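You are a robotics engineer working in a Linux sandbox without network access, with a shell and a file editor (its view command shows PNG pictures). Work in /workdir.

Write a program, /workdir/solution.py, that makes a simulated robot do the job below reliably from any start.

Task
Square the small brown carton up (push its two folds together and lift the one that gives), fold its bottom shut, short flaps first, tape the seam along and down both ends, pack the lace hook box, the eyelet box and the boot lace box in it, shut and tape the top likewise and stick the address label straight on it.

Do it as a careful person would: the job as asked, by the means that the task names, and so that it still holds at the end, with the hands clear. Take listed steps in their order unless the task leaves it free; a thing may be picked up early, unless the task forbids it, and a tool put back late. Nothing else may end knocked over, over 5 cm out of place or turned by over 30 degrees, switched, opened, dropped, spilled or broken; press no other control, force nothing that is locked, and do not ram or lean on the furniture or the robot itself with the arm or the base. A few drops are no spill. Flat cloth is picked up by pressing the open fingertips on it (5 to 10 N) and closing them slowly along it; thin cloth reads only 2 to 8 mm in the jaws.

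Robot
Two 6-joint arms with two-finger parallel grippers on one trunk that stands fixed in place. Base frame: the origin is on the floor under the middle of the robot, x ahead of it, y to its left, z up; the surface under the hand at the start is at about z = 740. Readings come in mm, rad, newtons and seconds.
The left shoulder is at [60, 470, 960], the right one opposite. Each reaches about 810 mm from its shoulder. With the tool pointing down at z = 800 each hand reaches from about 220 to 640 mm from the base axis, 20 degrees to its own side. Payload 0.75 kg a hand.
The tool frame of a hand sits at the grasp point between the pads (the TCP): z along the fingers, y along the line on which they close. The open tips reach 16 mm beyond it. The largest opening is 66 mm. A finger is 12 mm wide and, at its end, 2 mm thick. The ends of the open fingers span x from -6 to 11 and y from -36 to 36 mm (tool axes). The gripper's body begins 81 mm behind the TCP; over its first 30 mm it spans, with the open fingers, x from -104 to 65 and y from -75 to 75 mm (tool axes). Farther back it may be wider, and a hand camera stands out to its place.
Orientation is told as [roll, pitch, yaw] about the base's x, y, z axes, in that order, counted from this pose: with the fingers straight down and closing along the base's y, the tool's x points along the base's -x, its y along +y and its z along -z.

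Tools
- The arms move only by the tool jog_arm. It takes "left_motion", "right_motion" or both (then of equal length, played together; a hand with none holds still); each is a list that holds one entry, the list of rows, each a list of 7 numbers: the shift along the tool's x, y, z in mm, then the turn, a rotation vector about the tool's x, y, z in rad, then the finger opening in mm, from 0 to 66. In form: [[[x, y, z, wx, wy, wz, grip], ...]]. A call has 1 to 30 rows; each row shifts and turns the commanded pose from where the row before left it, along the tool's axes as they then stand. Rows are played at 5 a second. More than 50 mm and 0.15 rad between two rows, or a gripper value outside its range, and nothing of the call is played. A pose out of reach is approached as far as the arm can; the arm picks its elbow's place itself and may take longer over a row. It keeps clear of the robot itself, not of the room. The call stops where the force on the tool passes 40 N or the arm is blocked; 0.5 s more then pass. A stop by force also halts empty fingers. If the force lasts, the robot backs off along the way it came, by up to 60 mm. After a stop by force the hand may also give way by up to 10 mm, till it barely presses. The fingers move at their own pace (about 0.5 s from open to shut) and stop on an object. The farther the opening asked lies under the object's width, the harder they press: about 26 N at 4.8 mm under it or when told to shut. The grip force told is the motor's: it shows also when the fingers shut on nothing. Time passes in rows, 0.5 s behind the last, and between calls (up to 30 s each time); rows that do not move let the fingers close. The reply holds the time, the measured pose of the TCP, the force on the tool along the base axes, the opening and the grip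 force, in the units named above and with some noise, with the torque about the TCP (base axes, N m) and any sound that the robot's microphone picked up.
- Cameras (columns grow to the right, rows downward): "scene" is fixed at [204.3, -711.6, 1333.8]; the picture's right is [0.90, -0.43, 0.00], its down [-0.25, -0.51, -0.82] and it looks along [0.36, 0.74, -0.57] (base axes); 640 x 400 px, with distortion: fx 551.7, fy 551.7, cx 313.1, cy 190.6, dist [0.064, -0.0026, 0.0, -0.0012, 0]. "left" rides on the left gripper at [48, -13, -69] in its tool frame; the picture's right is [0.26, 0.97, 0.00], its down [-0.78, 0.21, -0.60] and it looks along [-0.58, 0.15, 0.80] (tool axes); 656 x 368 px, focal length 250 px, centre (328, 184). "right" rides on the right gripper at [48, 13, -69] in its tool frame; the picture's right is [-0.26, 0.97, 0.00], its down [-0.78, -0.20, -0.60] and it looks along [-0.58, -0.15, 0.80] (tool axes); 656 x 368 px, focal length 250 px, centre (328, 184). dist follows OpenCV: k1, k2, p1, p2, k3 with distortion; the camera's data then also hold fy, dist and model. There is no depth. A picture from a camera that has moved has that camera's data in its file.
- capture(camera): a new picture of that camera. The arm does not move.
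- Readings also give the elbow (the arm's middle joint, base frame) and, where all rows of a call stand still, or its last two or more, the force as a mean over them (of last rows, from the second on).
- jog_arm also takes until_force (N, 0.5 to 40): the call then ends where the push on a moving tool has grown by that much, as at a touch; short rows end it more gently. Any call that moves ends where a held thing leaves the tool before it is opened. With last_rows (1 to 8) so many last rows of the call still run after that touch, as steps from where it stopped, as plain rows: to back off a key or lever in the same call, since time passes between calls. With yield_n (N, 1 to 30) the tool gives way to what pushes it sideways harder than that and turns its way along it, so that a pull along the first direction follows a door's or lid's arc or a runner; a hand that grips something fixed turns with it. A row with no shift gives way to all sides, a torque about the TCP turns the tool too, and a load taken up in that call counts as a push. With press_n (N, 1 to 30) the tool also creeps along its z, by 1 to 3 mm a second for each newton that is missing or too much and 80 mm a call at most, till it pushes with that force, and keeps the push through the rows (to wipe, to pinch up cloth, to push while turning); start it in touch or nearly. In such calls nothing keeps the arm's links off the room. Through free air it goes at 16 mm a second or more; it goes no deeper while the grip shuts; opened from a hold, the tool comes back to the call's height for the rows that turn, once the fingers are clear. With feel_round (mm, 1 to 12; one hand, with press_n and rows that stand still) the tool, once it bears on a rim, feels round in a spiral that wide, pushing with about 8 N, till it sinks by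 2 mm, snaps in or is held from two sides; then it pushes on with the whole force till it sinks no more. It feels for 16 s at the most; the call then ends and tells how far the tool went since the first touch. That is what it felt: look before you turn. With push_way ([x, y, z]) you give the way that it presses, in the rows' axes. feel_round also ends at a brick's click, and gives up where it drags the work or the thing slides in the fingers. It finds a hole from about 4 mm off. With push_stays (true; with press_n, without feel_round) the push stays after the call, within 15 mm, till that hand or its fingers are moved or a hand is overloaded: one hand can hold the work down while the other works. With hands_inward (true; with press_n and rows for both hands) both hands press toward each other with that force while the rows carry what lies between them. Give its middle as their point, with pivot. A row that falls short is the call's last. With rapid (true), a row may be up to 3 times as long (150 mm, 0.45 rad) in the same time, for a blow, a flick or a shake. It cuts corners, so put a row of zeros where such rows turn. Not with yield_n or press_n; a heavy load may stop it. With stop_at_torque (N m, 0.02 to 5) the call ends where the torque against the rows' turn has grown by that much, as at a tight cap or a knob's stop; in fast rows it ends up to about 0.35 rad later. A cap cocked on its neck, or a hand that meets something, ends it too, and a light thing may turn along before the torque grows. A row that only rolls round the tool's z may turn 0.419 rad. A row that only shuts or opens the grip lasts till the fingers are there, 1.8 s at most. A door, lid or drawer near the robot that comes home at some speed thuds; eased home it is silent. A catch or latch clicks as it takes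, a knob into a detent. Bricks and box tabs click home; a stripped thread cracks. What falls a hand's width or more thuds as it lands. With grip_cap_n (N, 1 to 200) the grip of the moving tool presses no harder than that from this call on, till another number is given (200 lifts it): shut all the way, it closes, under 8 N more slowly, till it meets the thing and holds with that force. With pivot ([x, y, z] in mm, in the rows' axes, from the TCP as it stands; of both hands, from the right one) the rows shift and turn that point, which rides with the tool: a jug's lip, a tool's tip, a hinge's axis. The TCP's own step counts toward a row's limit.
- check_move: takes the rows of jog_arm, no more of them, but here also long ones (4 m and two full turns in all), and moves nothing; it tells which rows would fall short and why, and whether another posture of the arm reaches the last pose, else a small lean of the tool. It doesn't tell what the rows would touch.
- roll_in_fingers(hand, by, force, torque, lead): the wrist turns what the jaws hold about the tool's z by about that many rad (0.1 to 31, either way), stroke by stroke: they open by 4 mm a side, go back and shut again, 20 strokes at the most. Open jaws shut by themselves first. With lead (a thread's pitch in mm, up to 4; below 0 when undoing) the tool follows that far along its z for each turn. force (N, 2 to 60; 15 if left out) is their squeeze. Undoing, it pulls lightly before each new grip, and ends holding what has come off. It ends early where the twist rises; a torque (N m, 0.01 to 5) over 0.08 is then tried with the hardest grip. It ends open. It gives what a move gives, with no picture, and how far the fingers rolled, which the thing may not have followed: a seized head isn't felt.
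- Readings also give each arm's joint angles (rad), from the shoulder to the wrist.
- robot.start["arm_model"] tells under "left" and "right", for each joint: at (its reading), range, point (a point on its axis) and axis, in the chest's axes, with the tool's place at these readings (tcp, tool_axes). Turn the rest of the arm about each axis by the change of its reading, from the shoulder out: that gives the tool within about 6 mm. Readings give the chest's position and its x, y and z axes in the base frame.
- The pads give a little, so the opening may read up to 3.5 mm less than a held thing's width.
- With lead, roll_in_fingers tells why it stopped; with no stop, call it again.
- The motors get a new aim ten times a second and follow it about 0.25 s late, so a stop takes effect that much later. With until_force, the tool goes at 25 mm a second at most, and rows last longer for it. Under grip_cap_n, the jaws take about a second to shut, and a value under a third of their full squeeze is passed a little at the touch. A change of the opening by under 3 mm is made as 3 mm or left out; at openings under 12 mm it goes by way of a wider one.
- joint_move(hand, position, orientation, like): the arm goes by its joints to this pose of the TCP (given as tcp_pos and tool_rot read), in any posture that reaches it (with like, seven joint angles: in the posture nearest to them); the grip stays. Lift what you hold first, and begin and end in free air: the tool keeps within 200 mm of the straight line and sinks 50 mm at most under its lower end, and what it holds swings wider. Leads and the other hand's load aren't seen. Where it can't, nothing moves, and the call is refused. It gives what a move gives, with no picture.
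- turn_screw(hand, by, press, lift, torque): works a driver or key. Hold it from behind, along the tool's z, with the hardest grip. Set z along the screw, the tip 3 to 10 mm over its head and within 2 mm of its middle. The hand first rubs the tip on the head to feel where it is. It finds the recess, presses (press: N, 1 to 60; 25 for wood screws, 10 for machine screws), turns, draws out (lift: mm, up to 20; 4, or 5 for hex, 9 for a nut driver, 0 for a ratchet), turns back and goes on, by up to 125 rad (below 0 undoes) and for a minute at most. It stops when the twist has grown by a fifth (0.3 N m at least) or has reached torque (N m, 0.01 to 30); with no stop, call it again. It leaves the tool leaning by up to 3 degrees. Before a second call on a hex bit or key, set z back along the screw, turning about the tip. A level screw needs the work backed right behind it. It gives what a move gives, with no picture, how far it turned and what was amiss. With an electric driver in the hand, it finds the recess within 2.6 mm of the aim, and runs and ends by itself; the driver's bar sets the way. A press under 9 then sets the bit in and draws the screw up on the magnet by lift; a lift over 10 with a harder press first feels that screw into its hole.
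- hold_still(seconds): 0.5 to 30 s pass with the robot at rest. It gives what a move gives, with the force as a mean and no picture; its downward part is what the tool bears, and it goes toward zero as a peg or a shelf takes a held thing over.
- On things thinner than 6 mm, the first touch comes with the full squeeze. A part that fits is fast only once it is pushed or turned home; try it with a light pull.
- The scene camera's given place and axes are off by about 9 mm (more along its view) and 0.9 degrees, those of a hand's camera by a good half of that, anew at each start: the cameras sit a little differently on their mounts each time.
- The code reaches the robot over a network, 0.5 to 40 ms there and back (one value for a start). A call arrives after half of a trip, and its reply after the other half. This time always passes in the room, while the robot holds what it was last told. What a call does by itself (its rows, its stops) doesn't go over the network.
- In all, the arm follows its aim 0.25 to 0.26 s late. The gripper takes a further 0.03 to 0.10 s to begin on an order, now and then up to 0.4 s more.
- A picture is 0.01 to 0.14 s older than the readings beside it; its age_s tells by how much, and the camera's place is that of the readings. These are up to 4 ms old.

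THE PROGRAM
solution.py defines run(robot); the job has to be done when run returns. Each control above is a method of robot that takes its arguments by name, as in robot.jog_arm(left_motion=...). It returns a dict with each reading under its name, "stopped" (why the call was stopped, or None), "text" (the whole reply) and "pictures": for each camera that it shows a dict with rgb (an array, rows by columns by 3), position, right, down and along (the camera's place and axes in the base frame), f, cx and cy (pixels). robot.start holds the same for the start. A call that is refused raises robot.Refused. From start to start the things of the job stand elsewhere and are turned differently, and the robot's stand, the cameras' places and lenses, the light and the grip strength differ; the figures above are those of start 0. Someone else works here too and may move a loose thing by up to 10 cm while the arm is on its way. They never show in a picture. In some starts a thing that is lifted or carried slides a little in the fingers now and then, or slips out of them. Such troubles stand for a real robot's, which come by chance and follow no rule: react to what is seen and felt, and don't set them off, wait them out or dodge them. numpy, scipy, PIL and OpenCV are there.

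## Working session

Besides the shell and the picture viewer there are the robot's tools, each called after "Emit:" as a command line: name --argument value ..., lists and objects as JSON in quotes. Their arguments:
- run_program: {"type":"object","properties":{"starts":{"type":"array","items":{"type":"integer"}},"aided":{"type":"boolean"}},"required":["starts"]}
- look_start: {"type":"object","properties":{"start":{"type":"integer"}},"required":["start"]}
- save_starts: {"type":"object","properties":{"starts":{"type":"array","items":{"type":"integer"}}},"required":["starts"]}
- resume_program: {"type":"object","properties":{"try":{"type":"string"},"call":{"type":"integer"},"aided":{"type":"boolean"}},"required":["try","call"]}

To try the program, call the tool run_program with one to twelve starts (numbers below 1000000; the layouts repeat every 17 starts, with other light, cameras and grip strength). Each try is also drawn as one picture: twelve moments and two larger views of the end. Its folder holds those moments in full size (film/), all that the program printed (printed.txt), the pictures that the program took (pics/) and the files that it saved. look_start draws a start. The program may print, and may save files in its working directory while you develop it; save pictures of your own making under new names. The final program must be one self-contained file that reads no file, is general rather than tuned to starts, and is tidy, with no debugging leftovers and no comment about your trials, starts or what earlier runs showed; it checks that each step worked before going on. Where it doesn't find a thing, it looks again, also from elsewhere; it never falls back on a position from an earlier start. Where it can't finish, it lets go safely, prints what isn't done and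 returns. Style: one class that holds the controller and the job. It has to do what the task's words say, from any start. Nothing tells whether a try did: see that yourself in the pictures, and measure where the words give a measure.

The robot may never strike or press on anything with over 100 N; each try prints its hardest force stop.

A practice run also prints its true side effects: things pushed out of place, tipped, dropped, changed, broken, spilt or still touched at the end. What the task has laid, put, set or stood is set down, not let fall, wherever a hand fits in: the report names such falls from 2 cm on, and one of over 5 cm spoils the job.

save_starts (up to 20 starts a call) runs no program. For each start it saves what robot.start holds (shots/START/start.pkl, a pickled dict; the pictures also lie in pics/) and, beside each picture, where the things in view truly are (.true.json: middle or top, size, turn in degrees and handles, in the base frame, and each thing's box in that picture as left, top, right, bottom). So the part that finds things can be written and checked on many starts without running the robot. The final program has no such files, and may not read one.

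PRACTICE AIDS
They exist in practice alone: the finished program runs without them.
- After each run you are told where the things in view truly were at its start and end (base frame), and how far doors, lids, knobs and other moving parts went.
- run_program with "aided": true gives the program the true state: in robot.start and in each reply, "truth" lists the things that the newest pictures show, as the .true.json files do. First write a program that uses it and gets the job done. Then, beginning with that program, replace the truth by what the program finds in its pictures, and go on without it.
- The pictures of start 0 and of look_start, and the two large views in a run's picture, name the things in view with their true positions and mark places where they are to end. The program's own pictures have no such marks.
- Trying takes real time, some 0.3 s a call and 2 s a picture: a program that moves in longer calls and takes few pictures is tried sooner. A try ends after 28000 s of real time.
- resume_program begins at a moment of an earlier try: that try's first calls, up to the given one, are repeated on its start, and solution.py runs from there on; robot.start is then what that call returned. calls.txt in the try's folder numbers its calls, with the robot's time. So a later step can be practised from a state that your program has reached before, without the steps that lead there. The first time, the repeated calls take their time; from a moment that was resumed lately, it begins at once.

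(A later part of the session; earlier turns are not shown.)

```bash
cd /workdir && cat src/70_pack.py src/80_job.py src/90_run.py; cat dev/harness.py dev/j3.py dev/j7.py
```

```text
    # -------------------------------------------------------------------------------------------------- packing

    def grasp_of(self, name, heading, dip, beyond, depth):
        """The tool's pose in a box's own axes, for a grasp across its width and this far beyond its middle."""
        return level(heading) * beyond + Z * (GOODS[name][1][2] - depth), pointing(heading, dip)

    def picking_way(self, name, *grasp):
        pose = absolute(self.place_of(name), self.grasp_of(name, *grasp))
        return [shifted(pose, 15 * Z - 80 * pose[1][:, 2]), shifted(pose, 25 * Z), pose]

    def pick(self, hand, name, grasps):
        """Lift one of the goods with the best of these grasps."""
        _, over, grasp = self.reach_for(hand, name, partial(self.picking_way, name), grasps, 66)
        self.move(**{hand: over})
        self.settle(hand)
        self.move(8, **{hand: grasp})
        self.settle(hand)
        if not -6 < self.fingers(hand, 0) - GOODS[name][1][1] < 3:
            raise RuntimeError(f'the fingers missed the {name}')
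        self.take_up(hand, name, relative(self.place_of(name), grasp))
        self.nudge(hand, 70 * Z, 15)

    def packing_grasps(self, name):
        return [(heading, *STOWAGE[name].grasp, -4) for heading in (0, 180)]

    def within_reach(self, name, enough):
        options = ((None, self.picking_way(name, *grasp)) for grasp in self.packing_grasps(name))
        return self.choose('right', options, (name, *SIDE), 66, enough).room >= enough

    def passing_place(self, name):
        """A free place on the board or the table that both hands reach, and the left hand's grasps that fit it."""
        grasps = [(heading, dip, 0, 2) for dip in (70, 55) for heading in (0, 180)]
        middle, axes = self.place_of('board')
        spots = [(*(middle + axes[:, 1] * off)[:2], bearing(axes[:, 0]), TABLE + BOARD[2]) for off in (-85, 85)]
        spots += sorted(product(range(260, 560, 20), range(-100, 120, 20), (0, -30, 30, -60, 60), [TABLE]),
                        key=lambda spot: abs(spot[1] + 20) + abs(spot[2]) / 2 + abs(spot[0] - 300) / 8)
        for enough, at in product((18, 8), np.array(spots, float)):
            with self.supposing(name, at):
                below = ['board'] if at[3] > TABLE else []
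                if self.leeway(self.things[name].shape(at), name, *below) > enough and self.within_reach(name, enough / 2 + 4):
                    fit = [grasp for grasp in grasps if self.choose(
                        'left', [(None, self.picking_way(name, *grasp))], (name, *SIDE), 66).room > enough / 2]
                    if fit:
                        return at, fit
        raise RuntimeError(f'there is no place to pass the {name} on')

    def lay_down(self, hand, at):
        """Set the box in the hand down at this place and let go of it."""
        rest = absolute((np.r_[at[:2], at[3]], yawed(at[2])), self.arm[hand].grasp)
        self.prepare(hand, [(None, [shifted(rest, 70 * Z), shifted(rest, 20 * Z)])])
        self.set_down(hand, rest)
        self.put_down(hand).at = at
        self.fingers(hand, 66)
        self.nudge(hand, 90 * Z)

    def pass_on(self, name):
        """With the left hand, put one of the goods down where the right hand can take it."""
        at, grasps = self.passing_place(name)
        self.pick('left', name, grasps)
        self.lay_down('left', at)
        self.park('left')

    def pack(self, name):
        """Set one of the goods in the carton; it leans outward on the way, so that the hand clears the flaps."""
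        carton, stow, (_, width, height) = self.things['carton'], STOWAGE[name], GOODS[name][1]
        self.inspect('carton', 'right', dip=65)
        if not self.within_reach(name, 6):
            self.pass_on(name)
        self.pick('right', name, self.packing_grasps(name))
        grasp = self.arm['right'].grasp
        ahead = bearing(grasp[1][:, 2])

        def pose(side, share, z, lean=0):
            axes = turn(lean * level(carton.at[2] + 90)) @ yawed(carton.at[2] + 90 * side - ahead)
            middle = np.r_[self.by_carton(stow.along * share, stow.across * side * (share + 1) / 2)[:2], z + height / 2]
            return absolute((middle - axes[:, 2] * height / 2, axes), grasp)

        def way(side):
            floor = carton.rim - stow.depth
            return [pose(side, 0.3, carton.rim + FLAP + 25), pose(side, 0.3, carton.rim + 25),
                    pose(side, 1, max(floor + 14, carton.rim - 35), stow.lean), pose(side, 1, floor + 3, stow.lean)]

        over, mouth, inside, rest = way(self.prepare('right', ((side, way(side)) for side in (1, -1)), ['carton', 'table']))
        self.settle('right')
        self.move(15, right=mouth)
        self.move(10, right=inside)
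        self.settle('right')
        self.move(5, right=rest)
        thing = self.put_down('right')
        thing.at = np.r_[self.by_carton(stow.along, stow.across)[:2], carton.at[2] + 90, carton.rim - stow.depth]
        self.fingers('right', width + 10)
        for station in (inside, mouth, over):
            self.move(12, right=station)
        if not self.recognise(name, [self.peek('right', self.by_carton(0, 0, -60), carton.at[2], 85, 300)], thing.at):
            raise RuntimeError(f'the {name} is not in the carton')
        del self.things[name]

    # ------------------------------------------------------------------------------------------------ labelling

    @staticmethod
    def label_grasp(heading, dip, roll):
        """The tool's pose in the label's axes: aslant on the end that overhangs the feeder, jaws above each other."""
        return tip_at(np.array([11 - LABEL[0] / 2, -22 * np.sign(heading), 0]), pointing(heading, dip, roll))

    def label_way(self, *grasp):
        place, pose = self.place_of('label'), self.label_grasp(*grasp)
        back = -40 * level(grasp[0])
        return [absolute(place, shifted(pose, off)) for off in (back + 60 * Z, back, 0, [-15, 0, 15], [-50, 0, 60])]

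    def on_top(self, end, pose, along=0, up=0):
        """A pose that is told in the axes of a label in the middle of the carton's top, pointing to this end."""
        axes = yawed(self.things['carton'].at[2] + end)
        return absolute((self.by_carton(0, 0, CARD + up) + axes @ [along, -6, 0], axes), pose)

    def dabbing(self, end, along, across, up, heading, dip):
        return self.on_top(end, tip_at(np.array([along, across, up]), pointing(heading, dip), FINGERTIP + 5 * X))

    def stick_label(self):
        """Draw the label off its feeder, lay it on the top, and have the other hand press it before letting go."""
        plans = []
        for hand, end in (('left', 180), ('right', 0)):
            for grasp in LABEL_GRASPS:
                laying = [self.on_top(end, self.label_grasp(*grasp), *at) for at in ((16, 110), (0, 9))]
                room = min(self.choose(hand, [(None, self.label_way(*grasp))], ('label', *SIDE), 30).room,
                           self.choose(hand, [(None, laying)], ('carton', *SIDE), 10).room)
                plans.append((min(room, 12), -len(plans), hand, end, grasp))
        _, _, hand, end, grasp = max(plans)
        helper, held = other(hand), self.label_grasp(*grasp)
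        _, before, at, loose, clear = self.reach_for(hand, 'label', self.label_way, [grasp], 30)
        self.move(**{hand: before})
        self.settle(hand)
        self.move(8, **{hand: at})
        self.settle(hand)
        self.fingers(hand, 0)
        self.move(5, **{hand: loose})
        self.move(8, **{hand: clear})
        self.nudge(hand, 90 * Z, 15)
        hanging = (dots([brick((-50, -38, -80), (57, 38, 0))]) - held[0]) @ held[1]
        self.arm[hand].spheres = np.c_[hanging, np.full(len(hanging), 3)]
        self.prepare(hand, [(None, [self.on_top(end, held, 16, 115)])])
        self.arm[hand].spheres = np.zeros((0, 4))
        self.settle(hand)
        for along, up in ((16, 75), (16, 60), (8, 40), (2, 20), (0, 9)):
            self.move(5, **{hand: self.on_top(end, held, along, up)})
        stance = self.face_label(helper, end, [(12, 16)])
        self.dab(helper, end, 12, 16, stance)
        self.fingers(hand, 10)
        self.nudge(hand, -42 * unit(self.aim(hand)[1][:, 2] * [1, 1, 0]), 3)
        self.nudge(helper, 15 * Z, 5)
        for side in SIDE:
            self.withdraw(side)
            self.park(side)
        spots = list(product((20, 0, -20), (-16, 6, 28)))
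        stance = self.face_label('right', end, spots)
        for along, across in spots:
            self.move(8, right=self.dabbing(end, along, across, 14, *stance))
            self.dab('right', end, along, across, stance)
        self.nudge('right', 15 * Z, 5)
        self.withdraw('right')
        self.check_label()

    def check_label(self):
        """See that the label lies straight on the carton's top."""
        carton = self.things['carton']
        carton.colours = 'card', 'amber', 'white'
        views = self.inspect('carton', 'right', dip=70, distance=300)
        middle = self.by_carton(0, 0, CARD)
        if not self.recognise('label', views, (*middle[:2], carton.at[2], middle[2])):
            raise RuntimeError('the label is not on the carton')
        if abs(wrap(self.things['label'].at[2] - carton.at[2], 180)) > 10:
            print('The label sticks askew.')

    def face_label(self, hand, end, spots):
        """Bring the open fingers over the label; gives the heading and dip in which they reach these spots on it."""
        stances = product((end + 90, end + 70) if hand == 'right' else (-90, -110, -125), (60, 50, 40, 35))
        ways = ((stance, [self.dabbing(end, *spots[0], 60, *stance)] + [self.dabbing(end, *at, 0, *stance) for at in spots])
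                for stance in stances)
        return self.prepare(hand, ways, ['carton'], 56)

    def dab(self, hand, end, along, across, stance):
        self.move(8, **{hand: self.dabbing(end, along, across, 3, *stance)})
        self.move(4, 3, **{hand: (*self.dabbing(end, along, across, 0, *stance), -14 * Z)})

    # -------------------------------------------------------------------------------------------------- the job

    def steps(self):
        return [('finding the things', self.survey),
                ('making room', self.push_board),
                ('squaring the carton up', self.square_up),
                ('standing the carton on its top flaps', self.stand_up),
                ('folding the short bottom flaps', self.start_short_flaps),
                ('creasing the short bottom flaps', self.crease_short_flaps),
                ('placing the carton for taping', partial(self.shift_carton, BOTTOM_SPOT)),
                ('shutting and taping the bottom', self.shut_and_tape),
                ('turning the carton over', self.turn_over),
                ('placing the carton for packing', partial(self.shift_carton, TOP_SPOT)),
                *((f'packing the {name}', partial(self.pack, name)) for name in GOODS),
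                ('folding the short top flaps', self.crease_short_flaps),
                ('shutting and taping the top', self.shut_and_tape),
                ('sticking the label on', self.stick_label)]

    def let_go(self, hand):
        """Put back what the hand holds, or else open it where it is, and take it out of the way."""
        arm = self.arm[hand]
        if arm.held and self.width(hand) < 12:
            self.put_down(hand)
        if not arm.held and self.width(hand) > 1:
            self.fingers(hand, min(66, self.width(hand) + 12))
        with suppress(RuntimeError):
            self.withdraw(hand)
        if arm.held:
            name, thing = arm.held
            self.return_gun() if name == 'tape gun' else self.lay_down(hand, thing.at)
        self.park(hand)

    def recover(self):
        """After a step has failed: free both hands, and see how the carton now stands."""
        for hand in ('right', 'left') * 2:
            with suppress(RuntimeError, self.robot.Refused):
                self.let_go(hand)
        if 'carton' in self.things:
            with suppress(RuntimeError, self.robot.Refused):
                self.inspect('carton', 'right', 'left')

    def attempt(self, title, step):
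        for _ in range(4):
            try:
                step()
                return True
            except (RuntimeError, self.robot.Refused) as trouble:
                print(f'Trouble in {title}: {trouble}.')
                self.recover()
        return False

    def work(self):
        steps = self.steps()
        while steps and self.attempt(*steps[0]):
            steps.pop(0)
        print('Not done: ' + '; '.join(title for title, _ in steps) + '.' if steps else 'The carton is packed and labelled.')


def run(robot):
    CartonPacker(robot).work()


# ======================================================================== dev harness
import sys, pickle, time, traceback, marshal, types, glob, os, json
np.set_printoptions(precision=1, suppress=True, linewidth=220)
class Spy:
    def __init__(y, robot, s): y.r = robot; y.s = s
    def __getattr__(y, k): return getattr(y.r, k)
    def capture(y, camera):
        y.got = r = y.r.capture(camera=camera); y.s.n += 1; y.s.take(r); return r
class Dev(CartonPacker):
    def __init__(s, robot):
        s.n = 0; s.T = {}; s.shots = []; s.trace = []; s.out = open('log.txt', 'w', buffering=1); s.t0 = time.time()
        super().__init__(Spy(robot, s)); s.take(robot.start)
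    def log(s, *a): print(f"[{s.n} {s.reply['time']:.0f}s]", *a, file=s.out)
    def take(s, r):
        s.fresh = {t['name'].replace('small brown carton ', ''): t for t in r.get('truth', [])}; s.T.update(s.fresh)
    def call(s, control, **k):
        s.n += 1
        r = super().call(control, **k); s.take(r)
        ex = [x for x in r['text'].split('\n') if not x.startswith(('left_', 'right_', 'chest', 'time', 'right joints', 'left joints', 'stops so far', 'Stops so far'))]
        if ex and control != 'capture': s.log('  !!', control, [x[:200] for x in ex], np.array(r['left_force']), np.array(r['right_force']))
        return r
    def snap(s, camera):
        v = super().snap(camera); r = s.reply; v.index = len(s.shots)
        s.shots.append(dict(n=s.n, cam=camera, reply={k: x for k, x in r.items() if k not in ('pictures', 'truth')}, T=dict(s.T), fresh=list(s.fresh),
            nominal=s.nominal, pic={k: x for k, x in s.robot.got['pictures'][camera].items() if k != 'rgb'}, mount=dict(s.mount), off={h: s.arm[h].offset for h in SIDE},
            things={k: t.at.copy() for k, t in s.things.items()}, stage=getattr(s, 'stage', '')))
        return v
    def name_of(s, thing): return next((k for k, t in s.things.items() if t is thing), str(thing.colours))
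    def measure(s, views, thing, guess):
        at, sup = super().measure(views, thing, guess)
        s.log('  measure', s.name_of(thing), [v.index for v in views], 'from', np.array(guess), 'to', at, f'sup {sup:.2f} sh {s.share(views, thing.colours, thing.shape(at)):.2f}', s.true_of(thing)); return at, sup
    def true_of(s, thing):
        k = {'card': 'small brown carton', 'blue': 'lace hook box', 'yellow': 'eyelet box', 'green': 'boot lace box', 'white': 'address label', 'red': 'red tape gun'}[thing.colours[0]]
        if s.name_of(thing) == 'board': k = 'goods board'
        t = s.T.get(k)
        if not t: return ''
        if k == 'small brown carton' and 'left wall' in s.T:
            W = s.T['left wall']['now']; fl = {k.replace(' flap', '').replace(' bottom', 'B').replace(' top', 'T'): round(v['now']) for k, v in s.T.items() if 'flap' in k and abs(v['now']) > 2}
            c = np.array(t['centre'], float)
            if c[2] > 770:
                sg = 1 if c[2] > 830 else -1; u = level(t['yaw']); v = np.cross(Z, u) * sg; c = c + v * 1.75 + blend(u, v, W) * 70
            return f"TRUE {c} {t['yaw']} tilt {t['tilt']} W {W} {fl}"
        return f"TRUE {t['centre']} {t['yaw']} tilt {t['tilt']}"
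    def align(s, views, colours, shape, guess, *a):
        at, sup = super().align(views, colours, shape, guess, *a)
        if len(guess) < 3: s.log('  align', [v.index for v in views], at, f'sup {sup:.2f}', s.T.get('red tape gun', {}).get('centre'))
        return at, sup
    def calibrate(s, views):
        sup = super().calibrate(views); s.log('calibrate', f'{sup:.2f}', s.things['carton'].at, s.true_of(s.things['carton']), {h: np.degrees(a.offset) for h, a in s.arm.items()}, s.mount); return sup
    def choose(s, hand, options, *a, **k):
        t = time.time(); seen = []; b = super().choose(hand, ((seen.append(o) or o) for o in options), *a, **k)
        if sys._getframe(1).f_code.co_name == 'prepare' and b.room < 5: s.log('  WHY', [why(s, hand, p, *a[:2]) for c, p in seen[:8]])
        if sys._getframe(1).f_code.co_name == 'prepare' and (b.room < 5 or getattr(b, 'choice', 0) is not None): s.log('  choose', hand, getattr(b, 'choice', None), f'room {b.room:.0f}', np.degrees(getattr(b, 'start', 0)).round(), f'{time.time() - t:.1f}s')
        return b
    def follow(s, paths, pushes=None):
        try:
            super().follow(paths, pushes)
            if getattr(s, 'watch', 0) and s.arm['right'].held and s.arm['right'].push.any(): s.snap('scene')
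        finally:
            for h in paths:
                a = s.arm[h]; s.trace.append(dict(h=h, n=s.n, who=sys._getframe(1).f_code.co_name, cmd=inverse(h, [a.command], np.sign(a.goal[4]))[0], q=s.read_joints(h), sense=a.sense, push=a.push, held=bool(a.loads), F=s.reply[h + '_force'], adrift=a.adrift, rows=len(paths[h]), last=np.diff(np.array(paths[h])[-3:], axis=0)))
            f = sys._getframe(1)
            while f.f_code.co_name in ('play', 'move', 'nudge', 'follow', 'roll', 'fold_both', 'dab'): f = f.f_back
            if f.f_code.co_name not in ('sweep', 'withdraw'):
                out = ''
                for h in SIDE:
                    a = s.arm[h]
                    if h in paths or a.push.any():
                        p, R = s.pose(h); out += f" {h[0].upper()} tip{(p + R @ a.tip).round(1)} m{s.miss(h)} F{np.array(s.reply[h + '_force']).round()}" + (f" w{s.width(h)} g{s.reply[h + '_grasp_force']}" if abs(s.width(h) - a.grip) > 0.5 else '')
                if s.arm['right'].held and s.arm['right'].held[0] == 'tape gun' and 'red tape gun' in s.fresh and type(s) is Dev and 'carton' in s.things: out += s.roller()
                c = s.things.get('carton'); tr = s.true_of(c) if c else ''
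                s.log(f'   .{f.f_code.co_name}:{f.f_lineno}', out.replace('[ ', '[').replace('  ', ' ').replace('. ', ' ').replace('.]', ']'), tr if tr != getattr(s, 'tr', '') else ''); s.tr = tr
    def wait(s, seconds):
        r = super().wait(seconds)
        if seconds > 1: s.log('   .wait', r['left_width'], r['right_width'], r['right_grasp_force'], s.true_of(s.things['carton']))
        return r
    def roller(s):
        g = s.T['red tape gun']; c = np.array(g['centre'], float); d = np.array(g['handles'][0]) - c; G0 = s.pose('right')[1] @ s.arm['right'].grasp[1].T
        def f(w):
            G = turn(w) @ G0; y = np.radians(g['yaw'])
            return np.r_[(G @ [-93.4, -17.5, 0] - d) / .5, (np.degrees(np.arccos(np.clip(G[2, 2], -1, 1))) - g['tilt']) / .3, (G[1, 0] * np.cos(y) - G[0, 0] * np.sin(y)) / (.005 * np.hypot(G[0, 0], G[1, 0]) + 1e-3)]
        w = least_squares(f, np.zeros(3)).x; G = turn(w) @ G0; t = s.T['small brown carton']; u = level(t['yaw']); v = np.cross(Z, u) * (1 if t['centre'][2] > 830 else -1)
        m = np.array(t['centre'], float) + v * 1.75 + blend(u, v, s.T['left wall']['now']) * 70 + Z * 53.5; far = u * np.sign(u @ level(s.things['carton'].at[2])); B = np.c_[far, np.cross(Z, far), Z]
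        return f" ROLLER{(c + G @ GUN_ROLLER - m) @ B} turned{w @ G0} axle{np.degrees(G[:, 2] @ B)[[0, 2]]}"
    def err(s, h, tag=''):
        s.log('  ', tag, h, 'at', s.pose(h)[0], 'miss', s.miss(h), 'F', np.array(s.reply[h + '_force']), 'w', s.width(h))
    def save(s, name):
        import copy
        d = {k: v for k, v in s.__dict__.items() if k not in ('robot', 'reply', 'trace', 'shots', 'out', 't0', 'res')}
        d['things'] = {k: (t.colours, t.at, {a: b for a, b in vars(t).items() if a not in ('colours', 'at', 'shape', 'bulk')}, pack_fn(t.shape), pack_fn(t.bulk)) for k, t in s.things.items()}
        d['arm'] = {h: Record(**{**vars(a), 'held': a.held and (a.held[0], Record(**{**vars(a.held[1]), 'shape': pack_fn(a.held[1].shape), 'bulk': pack_fn(a.held[1].bulk)}))}) for h, a in s.arm.items()}
        pickle.dump(d, open(name + '.pkl', 'wb')); s.log('SAVED', name, 'call', s.n)
    def load(s, path):
        d = pickle.load(open(path, 'rb')); T = dict(s.T)
        d['things'] = {k: Record(colours=c, at=at, shape=unpack_fn(a), bulk=unpack_fn(b), **rest) for k, (c, at, rest, a, b) in d['things'].items()}
        for a in d['arm'].values():
            if a.held: a.held[1].shape, a.held[1].bulk = unpack_fn(a.held[1].shape), unpack_fn(a.held[1].bulk)
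        s.__dict__.update(d); s.T.update(T)
        for t in [*s.things.values(), *(a.held[1] for a in s.arm.values() if a.held)]: t.least = getattr(t, 'least', -np.inf)
    def dump(s): pickle.dump(s.shots, open('shots.pkl', 'wb')); pickle.dump(s.trace, open('trace.pkl', 'wb'))
def pack_fn(f):
    if f is None: return None
    return f.__closure__[0].cell_contents if f.__closure__ else f.__name__
def unpack_fn(x): return None if x is None else globals()[x] if isinstance(x, str) else resting(x)
def run(robot):
    s = Dev(robot)
    try: job(s)
    except Exception: s.log('EXC', traceback.format_exc()[-1500:]); print('EXC', traceback.format_exc()[-120:])
    finally: s.log('END real', round(time.time() - s.t0)); s.dump()
def why(s,hand,poses,ignore=(),opening=None):
    way=poses[:1]+[p for a,b in zip(poses,poses[1:]) for p in between(a,b)]; ob=s.obstacles(ignore); out=[]
    names=['table','base','mast','leaflet','wall']['table' in ignore:]+[n for n,t in s.things.items() if n not in ignore for _ in (t.bulk or t.shape)(t.at)]
    for bend in (1,-1):
        q=inverse(hand,way,bend)
        if not np.isfinite(q).all(): return 'far@%d/%d'%(np.isnan(q).any(1).argmax(),len(q))
        P,r=s.spheres(hand,q,s.arm[hand].grip if opening is None else opening); T={}
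        for k,n in enumerate(names):
            g=gaps(P[:,2:],[b[k:k+1] for b in ob.boxes])-r[2:]; T[f'{n}#{k}/s{g.min(0).argmin()+2}']=g.min(1)
        for h,(p,pr) in ob.arms.items():
            if h!=hand: T['arm']=(np.linalg.norm(P[:,:,None]-p[:,None],axis=3)-r[:,None]-pr).min((1,2))
        d=np.linalg.norm(P[:,10:,None]-P[:,None,:7],axis=3)-r[10:,None]-r[:7]; T[f'self/s{d.min((0,2)).argmin()+10}']=d.min((1,2))
        m=np.minimum(q-JOINT_LOW,JOINT_HIGH-q); T[f'joint{m.min(0).argmin()}']=300*m.min(1)-8; st=np.linalg.norm(P[:,9]-shoulder(hand),axis=1); T['near']=st-125; T['far']=2*(602-st); T['straight']=200*np.abs(q[:,4])-25
        k=min(T,key=lambda k:T[k].min()); out.append((T[k].min(),f'{k}@{T[k].argmin()}/{len(q)}'))
    return max(out)[1]
STOP = os.environ.get('X', None) or open('/workdir/tmp/stop').read().strip()
NAMES = 'survey room square stand short crease1 shift1 tape1 turn shift2 pack0 pack1 pack2 crease2 tape2 label'.split()
def steps(s): return [(n, f) for n, (_, f) in zip(NAMES, s.steps())]
def key(r): return '%.1f_%.0f_%.0f' % (r['time'], r['left_tcp_pos'][0] * 10, r['right_tcp_pos'][1] * 10)
def job(s):
    S = steps(s); names = [n for n, _ in S]; first = 0
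    if s.robot.start['time'] > 1:
        f = min(glob.glob('/workdir/tmp/ck/*.pkl'), key=lambda f: np.abs(np.array(os.path.basename(f).split('_')[:3], float) - np.array(key(s.robot.start).split('_'), float)) @ [1, 1, 1] - os.path.getmtime(f) * 1e-7)
        s.load(f); first = names.index(f[:-4].split('_')[-1]) + 1; s.log('LOADED', f)
    for name, fn in S[first:]:
        def step():
            s.stage = name; s.log('=====', name)
            try: fn()
            except (RuntimeError, s.robot.Refused) as e:
                s.log('TROUBLE', name, e, '@' + '>'.join(f.name for f in traceback.extract_tb(e.__traceback__)[1:6] if f.name not in ('follow', 'play'))); s.dump(); raise
        if not s.attempt(name, step): s.log('GAVE UP', name); break
        s.wait(0.5); s.save('/workdir/tmp/ck/' + key(s.reply) + '_' + name); s.dump()
        if name == STOP: break
def droop(s):
    g = s.T['red tape gun']; c = np.array(g['centre'], float); d = np.array(g['handles'][0]) - c; P, R = s.pose('right'); G0 = R @ GUN_GRASP[1].T
    def f(w):
        G = turn(w) @ G0; y = np.radians(g['yaw'])
        return np.r_[(G @ [-93.4, -17.5, 0] - d) / .5, (np.degrees(np.arccos(np.clip(G[2, 2], -1, 1))) - g['tilt']) / .3, (G[1, 0] * np.cos(y) - G[0, 0] * np.sin(y)) / (.005 * np.hypot(G[0, 0], G[1, 0]) + 1e-3)]
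    w = least_squares(f, np.zeros(3)).x; G = turn(w) @ G0
    return f"turned {w @ G0} grip {(P - c) @ G - GUN_GRIP} roller {(c + G @ GUN_ROLLER - P) @ G0 - GUN_ROLLER + GUN_GRIP} tilt {g['tilt']}"
def shot(s, tag):
    v = s.snap('right'); print(tag, v.index, 'red tape gun' in s.fresh, droop(s), 'w', s.width('right'), file=s.res)
def exp(s):
    s.res = open('res.txt', 'w', buffering=1); arm = s.arm['right']
    s.inspect('tape gun', 'right', dip=70, distance=330); print('GUN', s.things['tape gun'].at, s.true_of(s.things['tape gun']), file=s.res)
    for dx, dz in ((0, 0), (4, 0), (-4, 0), (0, -4)):
        _, near, grasp, above = s.reach_for('right', 'tape gun', s.gun_way, [(35,)], 54)
        grasp = shifted(grasp, dx * level(s.things['tape gun'].at[2]) + dz * Z)
        s.move(right=near); s.settle('right'); s.move(10, right=grasp); s.settle('right'); shot(s, f'{dx} {dz} open')
        s.fingers('right', 0); shot(s, f'{dx} {dz} shut')
        s.gun_home = s.things['tape gun'].at; s.take_up('right', 'tape gun', GUN_GRASP, GUN_WEIGHT); arm.tip = (GUN_ROLLER - GUN_GRIP) @ arm.grasp[1]
        s.move(12, right=above); shot(s, f'{dx} {dz} lifted'); s.snap('scene')
        if dx == 0:
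            q = arm.goal
            try:
                s.prepare('right', [(None, [(np.array([x, y, 1130.]), yawed(a) @ spin(1, np.radians(70)) @ UPRIGHT @ GUN_GRASP[1])]) for x, y, a in ((420, -300, 35), (400, -250, 35), (380, -330, 35))])
                shot(s, f'{dx} {dz} upright'); s.snap('scene')
            except RuntimeError as e: print(e, file=s.res)
        s.return_gun()
J3 = steps
def steps(s):
    S = J3(s)[:4]
    return S + [('exp', lambda: exp(s))]
```

```bash
cd /workdir && ls runs | tail -14; for d in runs/089_*; do echo == $d; cat $d/res.txt 2>/dev/null | grep -v upright | cut -c1-150 | head -14; done | head -120
```

```text
088_start4
088_start8
089_start11
089_start12
089_start16
089_start19
089_start20
089_start23
089_start26
089_start27
089_start32
089_start4
089_start7
089_start8
== runs/089_start11
GUN [ 433.  -440.3    1.1  769. ] TRUE [436.0, -439.0, 769.0] 0.0 tilt 0
== runs/089_start12
GUN [ 506.  -527.4    1.1  769. ] TRUE [498.0, -529.0, 769.0] 0.0 tilt 0
0 0 open 62 True turned [ 0.1 -5.1 -2.2] grip [ 0.2  6.  -0.7] roller [ -2.9 -13.9  19.4] tilt 0 w 54.3
0 0 shut 63 True turned [-0.2 -5.2 -2. ] grip [-0.2  2.  -1. ] roller [-2.5 -9.4 20.5] tilt 0 w 21.7
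0 0 lifted 64 True turned [ 0.6  4.4 -0.4] grip [ 0.8  1.1 -1.1] roller [ -1.4  -2.5 -15.4] tilt 10 w 21.7
4 0 open 69 True turned [-0.2 -5.5 -1.7] grip [ 3.6  7.1 -0.2] roller [ -6.2 -13.1  20.3] tilt 0 w 53.7
4 0 shut 70 True turned [-0.4 -5.5 -2.5] grip [ 4.1  1.  -0.4] roller [ -7.1 -10.   20.6] tilt 0 w 21.8
4 0 lifted 71 True turned [ 0.9  4.8 -0.9] grip [ 4.4  0.2 -0.2] roller [ -5.4  -3.3 -17.6] tilt 10 w 21.7
-4 0 open 75 True turned [ 0.1 -5.6  0.8] grip [-6.7  3.8  0.2] roller [ 5.8 -0.7 21.2] tilt 0 w 53.7
-4 0 shut 76 True turned [-0.  -5.4  0.2] grip [-5.9  0.7 -0.2] roller [ 4.8  0.1 20.8] tilt 0 w 21.7
-4 0 lifted 77 True turned [-6.7 17.9  0.4] grip [-7.2  0.3 -0. ] roller [ -1.8  -2.2 -64. ] tilt 24 w 21.8
0 -4 open 80 True turned [ 0.7 -5.  -1.7] grip [-0.8  2.5 -1.5] roller [-1.6 -9.1 19.6] tilt 0 w 53.7
0 -4 shut 81 True turned [-0.1 -5.  -1.5] grip [-2.1  1.  -1.6] roller [-0.1 -6.6 20.4] tilt 0 w 21.7
0 -4 lifted 82 True turned [-5.4 20.5  0.3] grip [-2.7  0.8 -2.1] roller [ -8.5  -2.8 -70.5] tilt 26 w 21.8
== runs/089_start16
GUN [ 460.5 -576.1   -9.4  769. ] TRUE [452.0, -581.0, 769.0] -11.0 tilt 0
0 0 open 56 True turned [ 0.3 -5.2 -1.7] grip [8.5 6.7 1.5] roller [-10.7 -12.6  16.6] tilt 0 w 54.3
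0 0 shut 57 True turned [ 0.3 -5.3 -1.7] grip [7.8 5.5 1.8] roller [-10.  -11.6  17. ] tilt 0 w 21.6
0 0 lifted 58 True turned [ 2.   2.7 -1.3] grip [7.4 4.5 1.2] roller [ -8.5  -9.  -12.2] tilt 8 w 21.6
4 0 open 63 True turned [ 0.3 -5.3  0.3] grip [7.4 6.  1.4] roller [-8.2 -4.9 17.3] tilt 0 w 53.8
4 0 shut 64 True turned [ 0.3 -5.5 -0. ] grip [7.5 5.7 1.2] roller [-8.6 -5.7 18.1] tilt 0 w 21.6
4 0 lifted 65 True turned [ 1.9  2.5 -1.1] grip [5.9 4.5 1.2] roller [ -6.8  -8.3 -11.6] tilt 8 w 21.6
-4 0 open 68 True turned [-0.  -5.6 -1.4] grip [ 2.6  7.6 -0.3] roller [ -5.  -12.8  20.9] tilt 0 w 53.8
-4 0 shut 69 True turned [ 0.  -5.5 -2.2] grip [ 2.7  5.6 -0.4] roller [ -5.6 -13.4  20.5] tilt 0 w 21.8
-4 0 lifted 70 True turned [-1.7  1.1 -0.6] grip [ 1.4  5.  -0.3] roller [-1.8 -7.3 -2.6] tilt 7 w 21.6
0 -4 open 73 True turned [ 0.1 -5.  -0.7] grip [ 7.4  7.3 -2.2] roller [-9.1 -9.9 20. ] tilt 0 w 53.8
0 -4 shut 74 True turned [ 0.2 -5.  -1.3] grip [ 7.6  5.7 -2.1] roller [ -9.8 -10.4  19.9] tilt 0 w 21.6
0 -4 lifted 75 True turned [ 0.1 -3.2 -1. ] grip [ 6.8  5.2 -1.6] roller [-8.  -8.8 13.1] tilt 2 w 21.6
== runs/089_start19
GUN [ 495.3 -592.1  -21.4  769. ] TRUE [502.0, -583.0, 769.0] -22.0 tilt 0
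0 0 open 48 True turned [-0.2 -5.8  1.4] grip [ -4.7 -12.7  -0.9] roller [ 3.6 18.1 23.1] tilt 0 w 54.2
0 0 shut 49 True turned [-0.  -5.9  1.9] grip [ -5.2 -12.6  -1. ] roller [ 4.2 19.9 23.2] tilt 0 w 21.6
0 0 lifted 50 True turned [-0.3 -5.5  1.5] grip [ -4.4 -13.4  -0.4] roller [ 3.5 19.1 21.2] tilt 0 w 21.6
4 0 open 55 True turned [-0.3 -5.5  3.8] grip [ -2.4 -11.6   0.8] roller [ 2.1 26.  19.8] tilt 0 w 53.8
4 0 shut 56 True turned [ 0.  -5.6  4. ] grip [ -3.2 -12.5   0.8] roller [ 2.9 27.5 20.2] tilt 0 w 21.8
4 0 lifted 57 True turned [ 0.5 -5.3  4.1] grip [ -2.5 -12.6   1.7] roller [ 2.4 28.  18. ] tilt 1 w 21.8
-4 0 open 60 True turned [-0.3 -5.   1.2] grip [ -6.  -12.5   1.3] roller [ 5.5 17.2 17.7] tilt 0 w 54.0
-4 0 shut 61 True turned [-0.4 -5.   2. ] grip [ -6.3 -11.6   1. ] roller [ 5.9 19.4 18.3] tilt 0 w 21.6
-4 0 lifted 62 True turned [-0.9 -1.3  0.9] grip [ -6.  -12.5  -0.1] roller [ 6.1 16.1  5.2] tilt 4 w 21.6
0 -4 open 65 True turned [-0.1 -5.6  0.8] grip [ -7.5 -13.1  -4. ] roller [ 6.  16.1 25.6] tilt 0 w 53.8
0 -4 shut 66 True turned [-0.3 -5.2  0.8] grip [ -7.7 -12.5  -4.2] roller [ 6.4 15.8 24.2] tilt 0 w 21.6
0 -4 lifted 67 True turned [-0.2 -4.5  0.9] grip [ -7.5 -12.7  -3.7] roller [ 6.6 16.3 21.1] tilt 1 w 21.6
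== runs/089_start20
GUN [ 449.  -603.6   14.5  769. ] TRUE [447.0, -604.0, 769.0] 14.0 tilt 0
0 0 open 60 True turned [ 0.2 -5.6 -1.1] grip [ 4.5  0.3 -0.3] roller [-6.5 -4.4 20.3] tilt 0 w 54.2
0 0 shut 61 True turned [-0.  -5.6  0.1] grip [ 3.7 -1.8 -0.3] roller [-5.   2.3 20.7] tilt 0 w 21.8
0 0 lifted 62 True turned [-0.1 -4.4 -0.1] grip [ 4.5 -0.9 -1.1] roller [-5.5  0.5 16.9] tilt 1 w 21.8
4 0 open 67 True turned [-0.2 -5.6 -0.8] grip [ 3.1  0.9 -1.6] roller [-5.  -3.6 22.3] tilt 0 w 53.8
4 0 shut 68 True turned [-0.4 -5.7 -1.7] grip [ 2.4 -1.4 -1.7] roller [-5.  -4.6 22.7] tilt 0 w 21.8
4 0 lifted 69 True turned [-0.9 -3.4 -0.6] grip [ 2.8 -0.7 -2.4] roller [-3.8 -1.2 15.2] tilt 2 w 21.8
-4 0 open 72 True turned [-0.1 -5.1 -1.1] grip [-9.1 -0.4  0.4] roller [ 7.3 -4.  19.2] tilt 0 w 53.8
-4 0 shut 73 True turned [-0.  -5.5 -1. ] grip [-8.5 -1.6 -1. ] roller [ 6.5 -2.2 22.2] tilt 0 w 21.8
-4 0 lifted 74 True turned [-1.5  0.8  0.1] grip [-9.4 -1.  -2.1] roller [ 9.5  1.6 -0.1] tilt 6 w 21.8
0 -4 open 77 True turned [ 0.  -5.6  0.1] grip [-6.2 -1.2 -4. ] roller [ 4.6  1.4 25.1] tilt 0 w 53.8
0 -4 shut 78 True turned [ 0.1 -5.5  0. ] grip [-5.5 -1.4 -4. ] roller [ 3.8  1.5 24.8] tilt 0 w 21.8
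0 -4 lifted 79 True turned [-1.4 -1.6  0.1] grip [-6.  -1.2 -5.4] roller [ 5.8  1.9 12.4] tilt 4 w 21.8
== runs/089_start23
GUN [ 481.7 -526.2  -25.9  769. ] TRUE [474.0, -525.0, 769.0] -26.0 tilt 0
0 0 open 96 True turned [ 0.2 -5.7  0.8] grip [ 4.1  0.8 -1.1] roller [-5.1  2.  21.8] tilt 0 w 54.4
0 0 shut 97 True turned [ 0.3 -5.8  0.2] grip [ 3.4 -0.4 -0.5] roller [-4.7  1.1 21.6] tilt 0 w 21.6
0 0 lifted 98 True turned [-1.2  1.   0.2] grip [ 3.1  0.2 -0.6] roller [-2.9  0.4 -2.4] tilt 7 w 21.6
4 0 open 103 True turned [ 0.2 -5.4  0. ] grip [ 7.5  1.8 -0.4] roller [-8.7 -1.8 19.7] tilt 0 w 53.8
4 0 shut 104 True turned [ 0.1 -5.5  1.5] grip [ 7.2 -0.1 -0.6] roller [-7.8  5.3 20.2] tilt 0 w 21.8
4 0 lifted 105 True turned [ 0.5 -3.6  0.6] grip [ 7.5 -0.5  0.3] roller [-7.8  2.5 12.3] tilt 2 w 21.6
-4 0 open 108 True turned [ 0.1 -5.4  0.7] grip [2.4 0.4 0.7] roller [-3.2  2.2 19.2] tilt 0 w 53.8
-4 0 shut 109 True turned [ 0.1 -5.5  0.2] grip [ 1.9 -0.5  0.3] roller [-3.   1.2 20. ] tilt 0 w 21.6
-4 0 lifted 110 True turned [2.  2.  0.3] grip [1.1 0.2 0.5] roller [-1.   0.9 -9.1] tilt 8 w 21.6
0 -4 open 113 True turned [-0.1 -5.5  0.6] grip [ 5.3  1.  -4.1] roller [-6.6  1.  23.9] tilt 0 w 53.8
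0 -4 shut 114 True turned [-0.  -5.2  0.5] grip [ 5.8 -0.  -4.3] roller [-7.1  1.9 23.1] tilt 0 w 21.6
0 -4 lifted 115 True turned [ 0.4 -5.5  0.4] grip [ 6.3 -0.5 -3.8] roller [-7.6  1.8 23.2] tilt 0 w 21.6
== runs/089_start26
GUN [ 504.9 -551.2  -19.   769. ] TRUE [502.0, -553.0, 769.0] -19.0 tilt 0
0 0 open 65 True turned [-0.  -5.6 -0.8] grip [-0.4  0.6 -0.7] roller [-1.5 -3.7 21.5] tilt 0 w 54.1
0 0 shut 66 True turned [ 0.  -5.6 -0.8] grip [ 0.6 -0.6 -1.2] roller [-2.4 -2.4 21.8] tilt 0 w 21.8
0 0 lifted 67 True turned [ 0.  -5.8 -0.7] grip [0.6 0.  0.3] roller [-2.3 -2.5 21.2] tilt 0 w 21.8
4 0 open 72 True turned [ 0.  -5.9  0.2] grip [-3.1 -1.5 -1.8] roller [ 1.6  2.3 24. ] tilt 0 w 53.8
4 0 shut 73 True turned [ 0.1 -6.   1.1] grip [-3.2  0.5 -1.9] roller [ 2.1  3.6 24.2] tilt 0 w 21.8
4 0 lifted 74 True turned [ 0.2 -0.3 -0.2] grip [-4.6  0.2 -2.7] roller [ 4.5 -1.   3.9] tilt 5 w 21.8
-4 0 open 78 True turned [-0.  -5.6 -0.9] grip [-2.8  1.4 -0.4] roller [ 0.9 -4.7 21.3] tilt 0 w 53.8
-4 0 shut 79 True turned [ 0.1 -5.1 -1.3] grip [-2.2  0.2  1.2] roller [ 0.5 -4.9 17.7] tilt 0 w 21.8
-4 0 lifted 80 True turned [-1.6  1.3 -0.4] grip [-2.7  0.5  0.1] roller [ 2.5 -2.  -4. ] tilt 7 w 21.8
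0 -4 open 83 True turned [-0.2 -5.7  0.6] grip [-2.8  1.4 -4.5] roller [ 1.3  0.8 25.9] tilt 0 w 53.8
0 -4 shut 84 True turned [-0.2 -5.7  1. ] grip [-3.2  1.  -4.6] roller [ 2.  3. 26.] tilt 0 w 21.8
0 -4 lifted 85 True turned [ 0.2 -3.5  0.3] grip [-2.5  0.6 -4. ] roller [ 1.9  0.6 17. ] tilt 2 w 21.8
== runs/089_start27
GUN [ 578.9 -506.8  -13.4  769. ] TRUE [561.0, -511.0, 769.0] -16.0 tilt 0
0 0 open 72 True turned [ 0.1 -5.4 -1.2] grip [9.5 6.4 0.5] roller [-11.4 -10.7  18.3] tilt 0 w 53.6
0 0 shut 73 True turned [ 0.1 -5.5 -0.5] grip [9.9 5.4 0.3] roller [-11.4  -7.1  19.2] tilt 0 w 21.6
0 0 lifted 74 True turned [ 1.1  0.3 -0.5] grip [ 7.5  5.7 -0. ] roller [-7.8 -7.7 -1.7] tilt 6 w 21.6
4 0 open 79 True turned [ 0.2 -5.5 -1. ] grip [12.3  5.9  0.7] roller [-14.1  -9.4  18.4] tilt 0 w 53.6
4 0 shut 80 True turned [ 0.2 -5.5 -1.5] grip [12.8  6.6  0.5] roller [-15.  -11.7  18.6] tilt 0 w 21.6
4 0 lifted 81 True turned [ 1.  -5.5 -1.1] grip [11.9  5.9  0.6] roller [-13.8  -9.8  17.8] tilt 1 w 21.6
-4 0 open 84 True turned [ 0.2 -5.5 -1.3] grip [12.1  6.  -0.5] roller [-14.2 -10.4  19.4] tilt 0 w 53.6
-4 0 shut 85 True turned [ 0.1 -5.6 -1.4] grip [12.   6.  -1.3] roller [-14.4 -10.8  20.8] tilt 0 w 21.6
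-4 0 lifted 86 True turned [-0.1 -5.  -1.1] grip [11.   5.5 -1. ] roller [-12.8  -9.2  18.4] tilt 1 w 21.6
0 -4 open 89 True turned [-0.1 -5.4 -0.5] grip [ 8.8  5.2 -5.2] roller [-10.8  -6.8  24.4] tilt 0 w 53.6
0 -4 shut 90 True turned [-0.2 -5.3 -0.8] grip [ 9.5  5.7 -5.8] roller [-11.7  -8.3  24.5] tilt 0 w 21.6
0 -4 lifted 91 True turned [-0.2 -4.4 -0.6] grip [ 8.2  5.6 -6.2] roller [-9.9 -7.6 21.8] tilt 1 w 21.6
== runs/089_start32
GUN [ 486.9 -542.9  -16.1  769. ] TRUE [470.0, -547.0, 769.0] -18.0 tilt 0
0 0 open 51 True turned [-0.1 -5.7 -0.9] grip [14.9  5.1  1. ] roller [-16.7  -8.2  18.5] tilt 0 w 54.2
0 0 shut 52 True turned [-0.1 -5.8 -0.1] grip [14.3  5.5  0.5] roller [-15.6  -5.9  19.5] tilt 0 w 21.8
0 0 lifted 53 True turned [ 0.6 -4.7 -0.6] grip [15.6  6.   1.4] roller [-16.7  -8.1  14.2] tilt 1 w 21.8
4 0 open 58 True turned [-0.3 -5.   0.3] grip [14.9  6.4  2.3] roller [-15.5  -5.3  15. ] tilt 0 w 53.8
4 0 shut 59 True turned [-0.2 -5.  -0.1] grip [14.5  6.1  2.3] roller [-15.5  -6.5  14.9] tilt 0 w 21.8
4 0 lifted 60 True turned [-0.6 -3.   0.1] grip [14.8  5.9  3.4] roller [-15.   -5.4   7.5] tilt 2 w 21.8
-4 0 open 63 True turned [ 0.  -5.5 -0.2] grip [ 9.6  5.7 -0.8] roller [-11.1  -6.5  20.4] tilt 0 w 53.8
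-4 0 shut 64 True turned [-0.  -5.8  0.2] grip [10.3  5.8 -1.8] roller [-11.6  -4.9  22.1] tilt 0 w 21.8
-4 0 lifted 65 True turned [1.  1.6 0.1] grip [ 9.6  5.6 -0.9] roller [-9.5 -5.2 -5.3] tilt 7 w 21.8
0 -4 open 68 True turned [ 0.3 -6.7 -0.3] grip [14.6  5.8 -3.5] roller [-16.9  -7.   26.4] tilt 1 w 53.8
0 -4 shut 69 True turned [ 0.2 -6.7 -0.1] grip [14.1  5.2 -3.8] roller [-16.3  -5.7  26.9] tilt 1 w 21.8
0 -4 lifted 70 True turned [ 1.2 -6.7  0.2] grip [14.8  5.  -2.8] roller [-16.7  -4.7  25.2] tilt 2 w 21.8
== runs/089_start4
GUN [ 409.1 -540.8   23.   769. ] TRUE [402.0, -541.0, 769.0] 23.0 tilt 0
0 0 open 47 True turned [-0.  -5.7 -0.4] grip [ 3.6 -1.  -0.4] roller [-5.2 -0.4 21. ] tilt 0 w 53.6
0 0 shut 48 True turned [ 0.1 -5.5 -1. ] grip [ 3.8 -4.8 -0.9] roller [-5.6  1.1 20.7] tilt 0 w 22.0
0 0 lifted 49 True turned [1.2 0.2 0.7] grip [ 2.2 -5.  -1.1] roller [-1.9  7.7 -0.2] tilt 6 w 21.6
4 0 open 54 True turned [-0.2 -5.4  1.4] grip [10.1 -1.1 -0.4] roller [-10.6   6.   19.6] tilt 0 w 53.6
```

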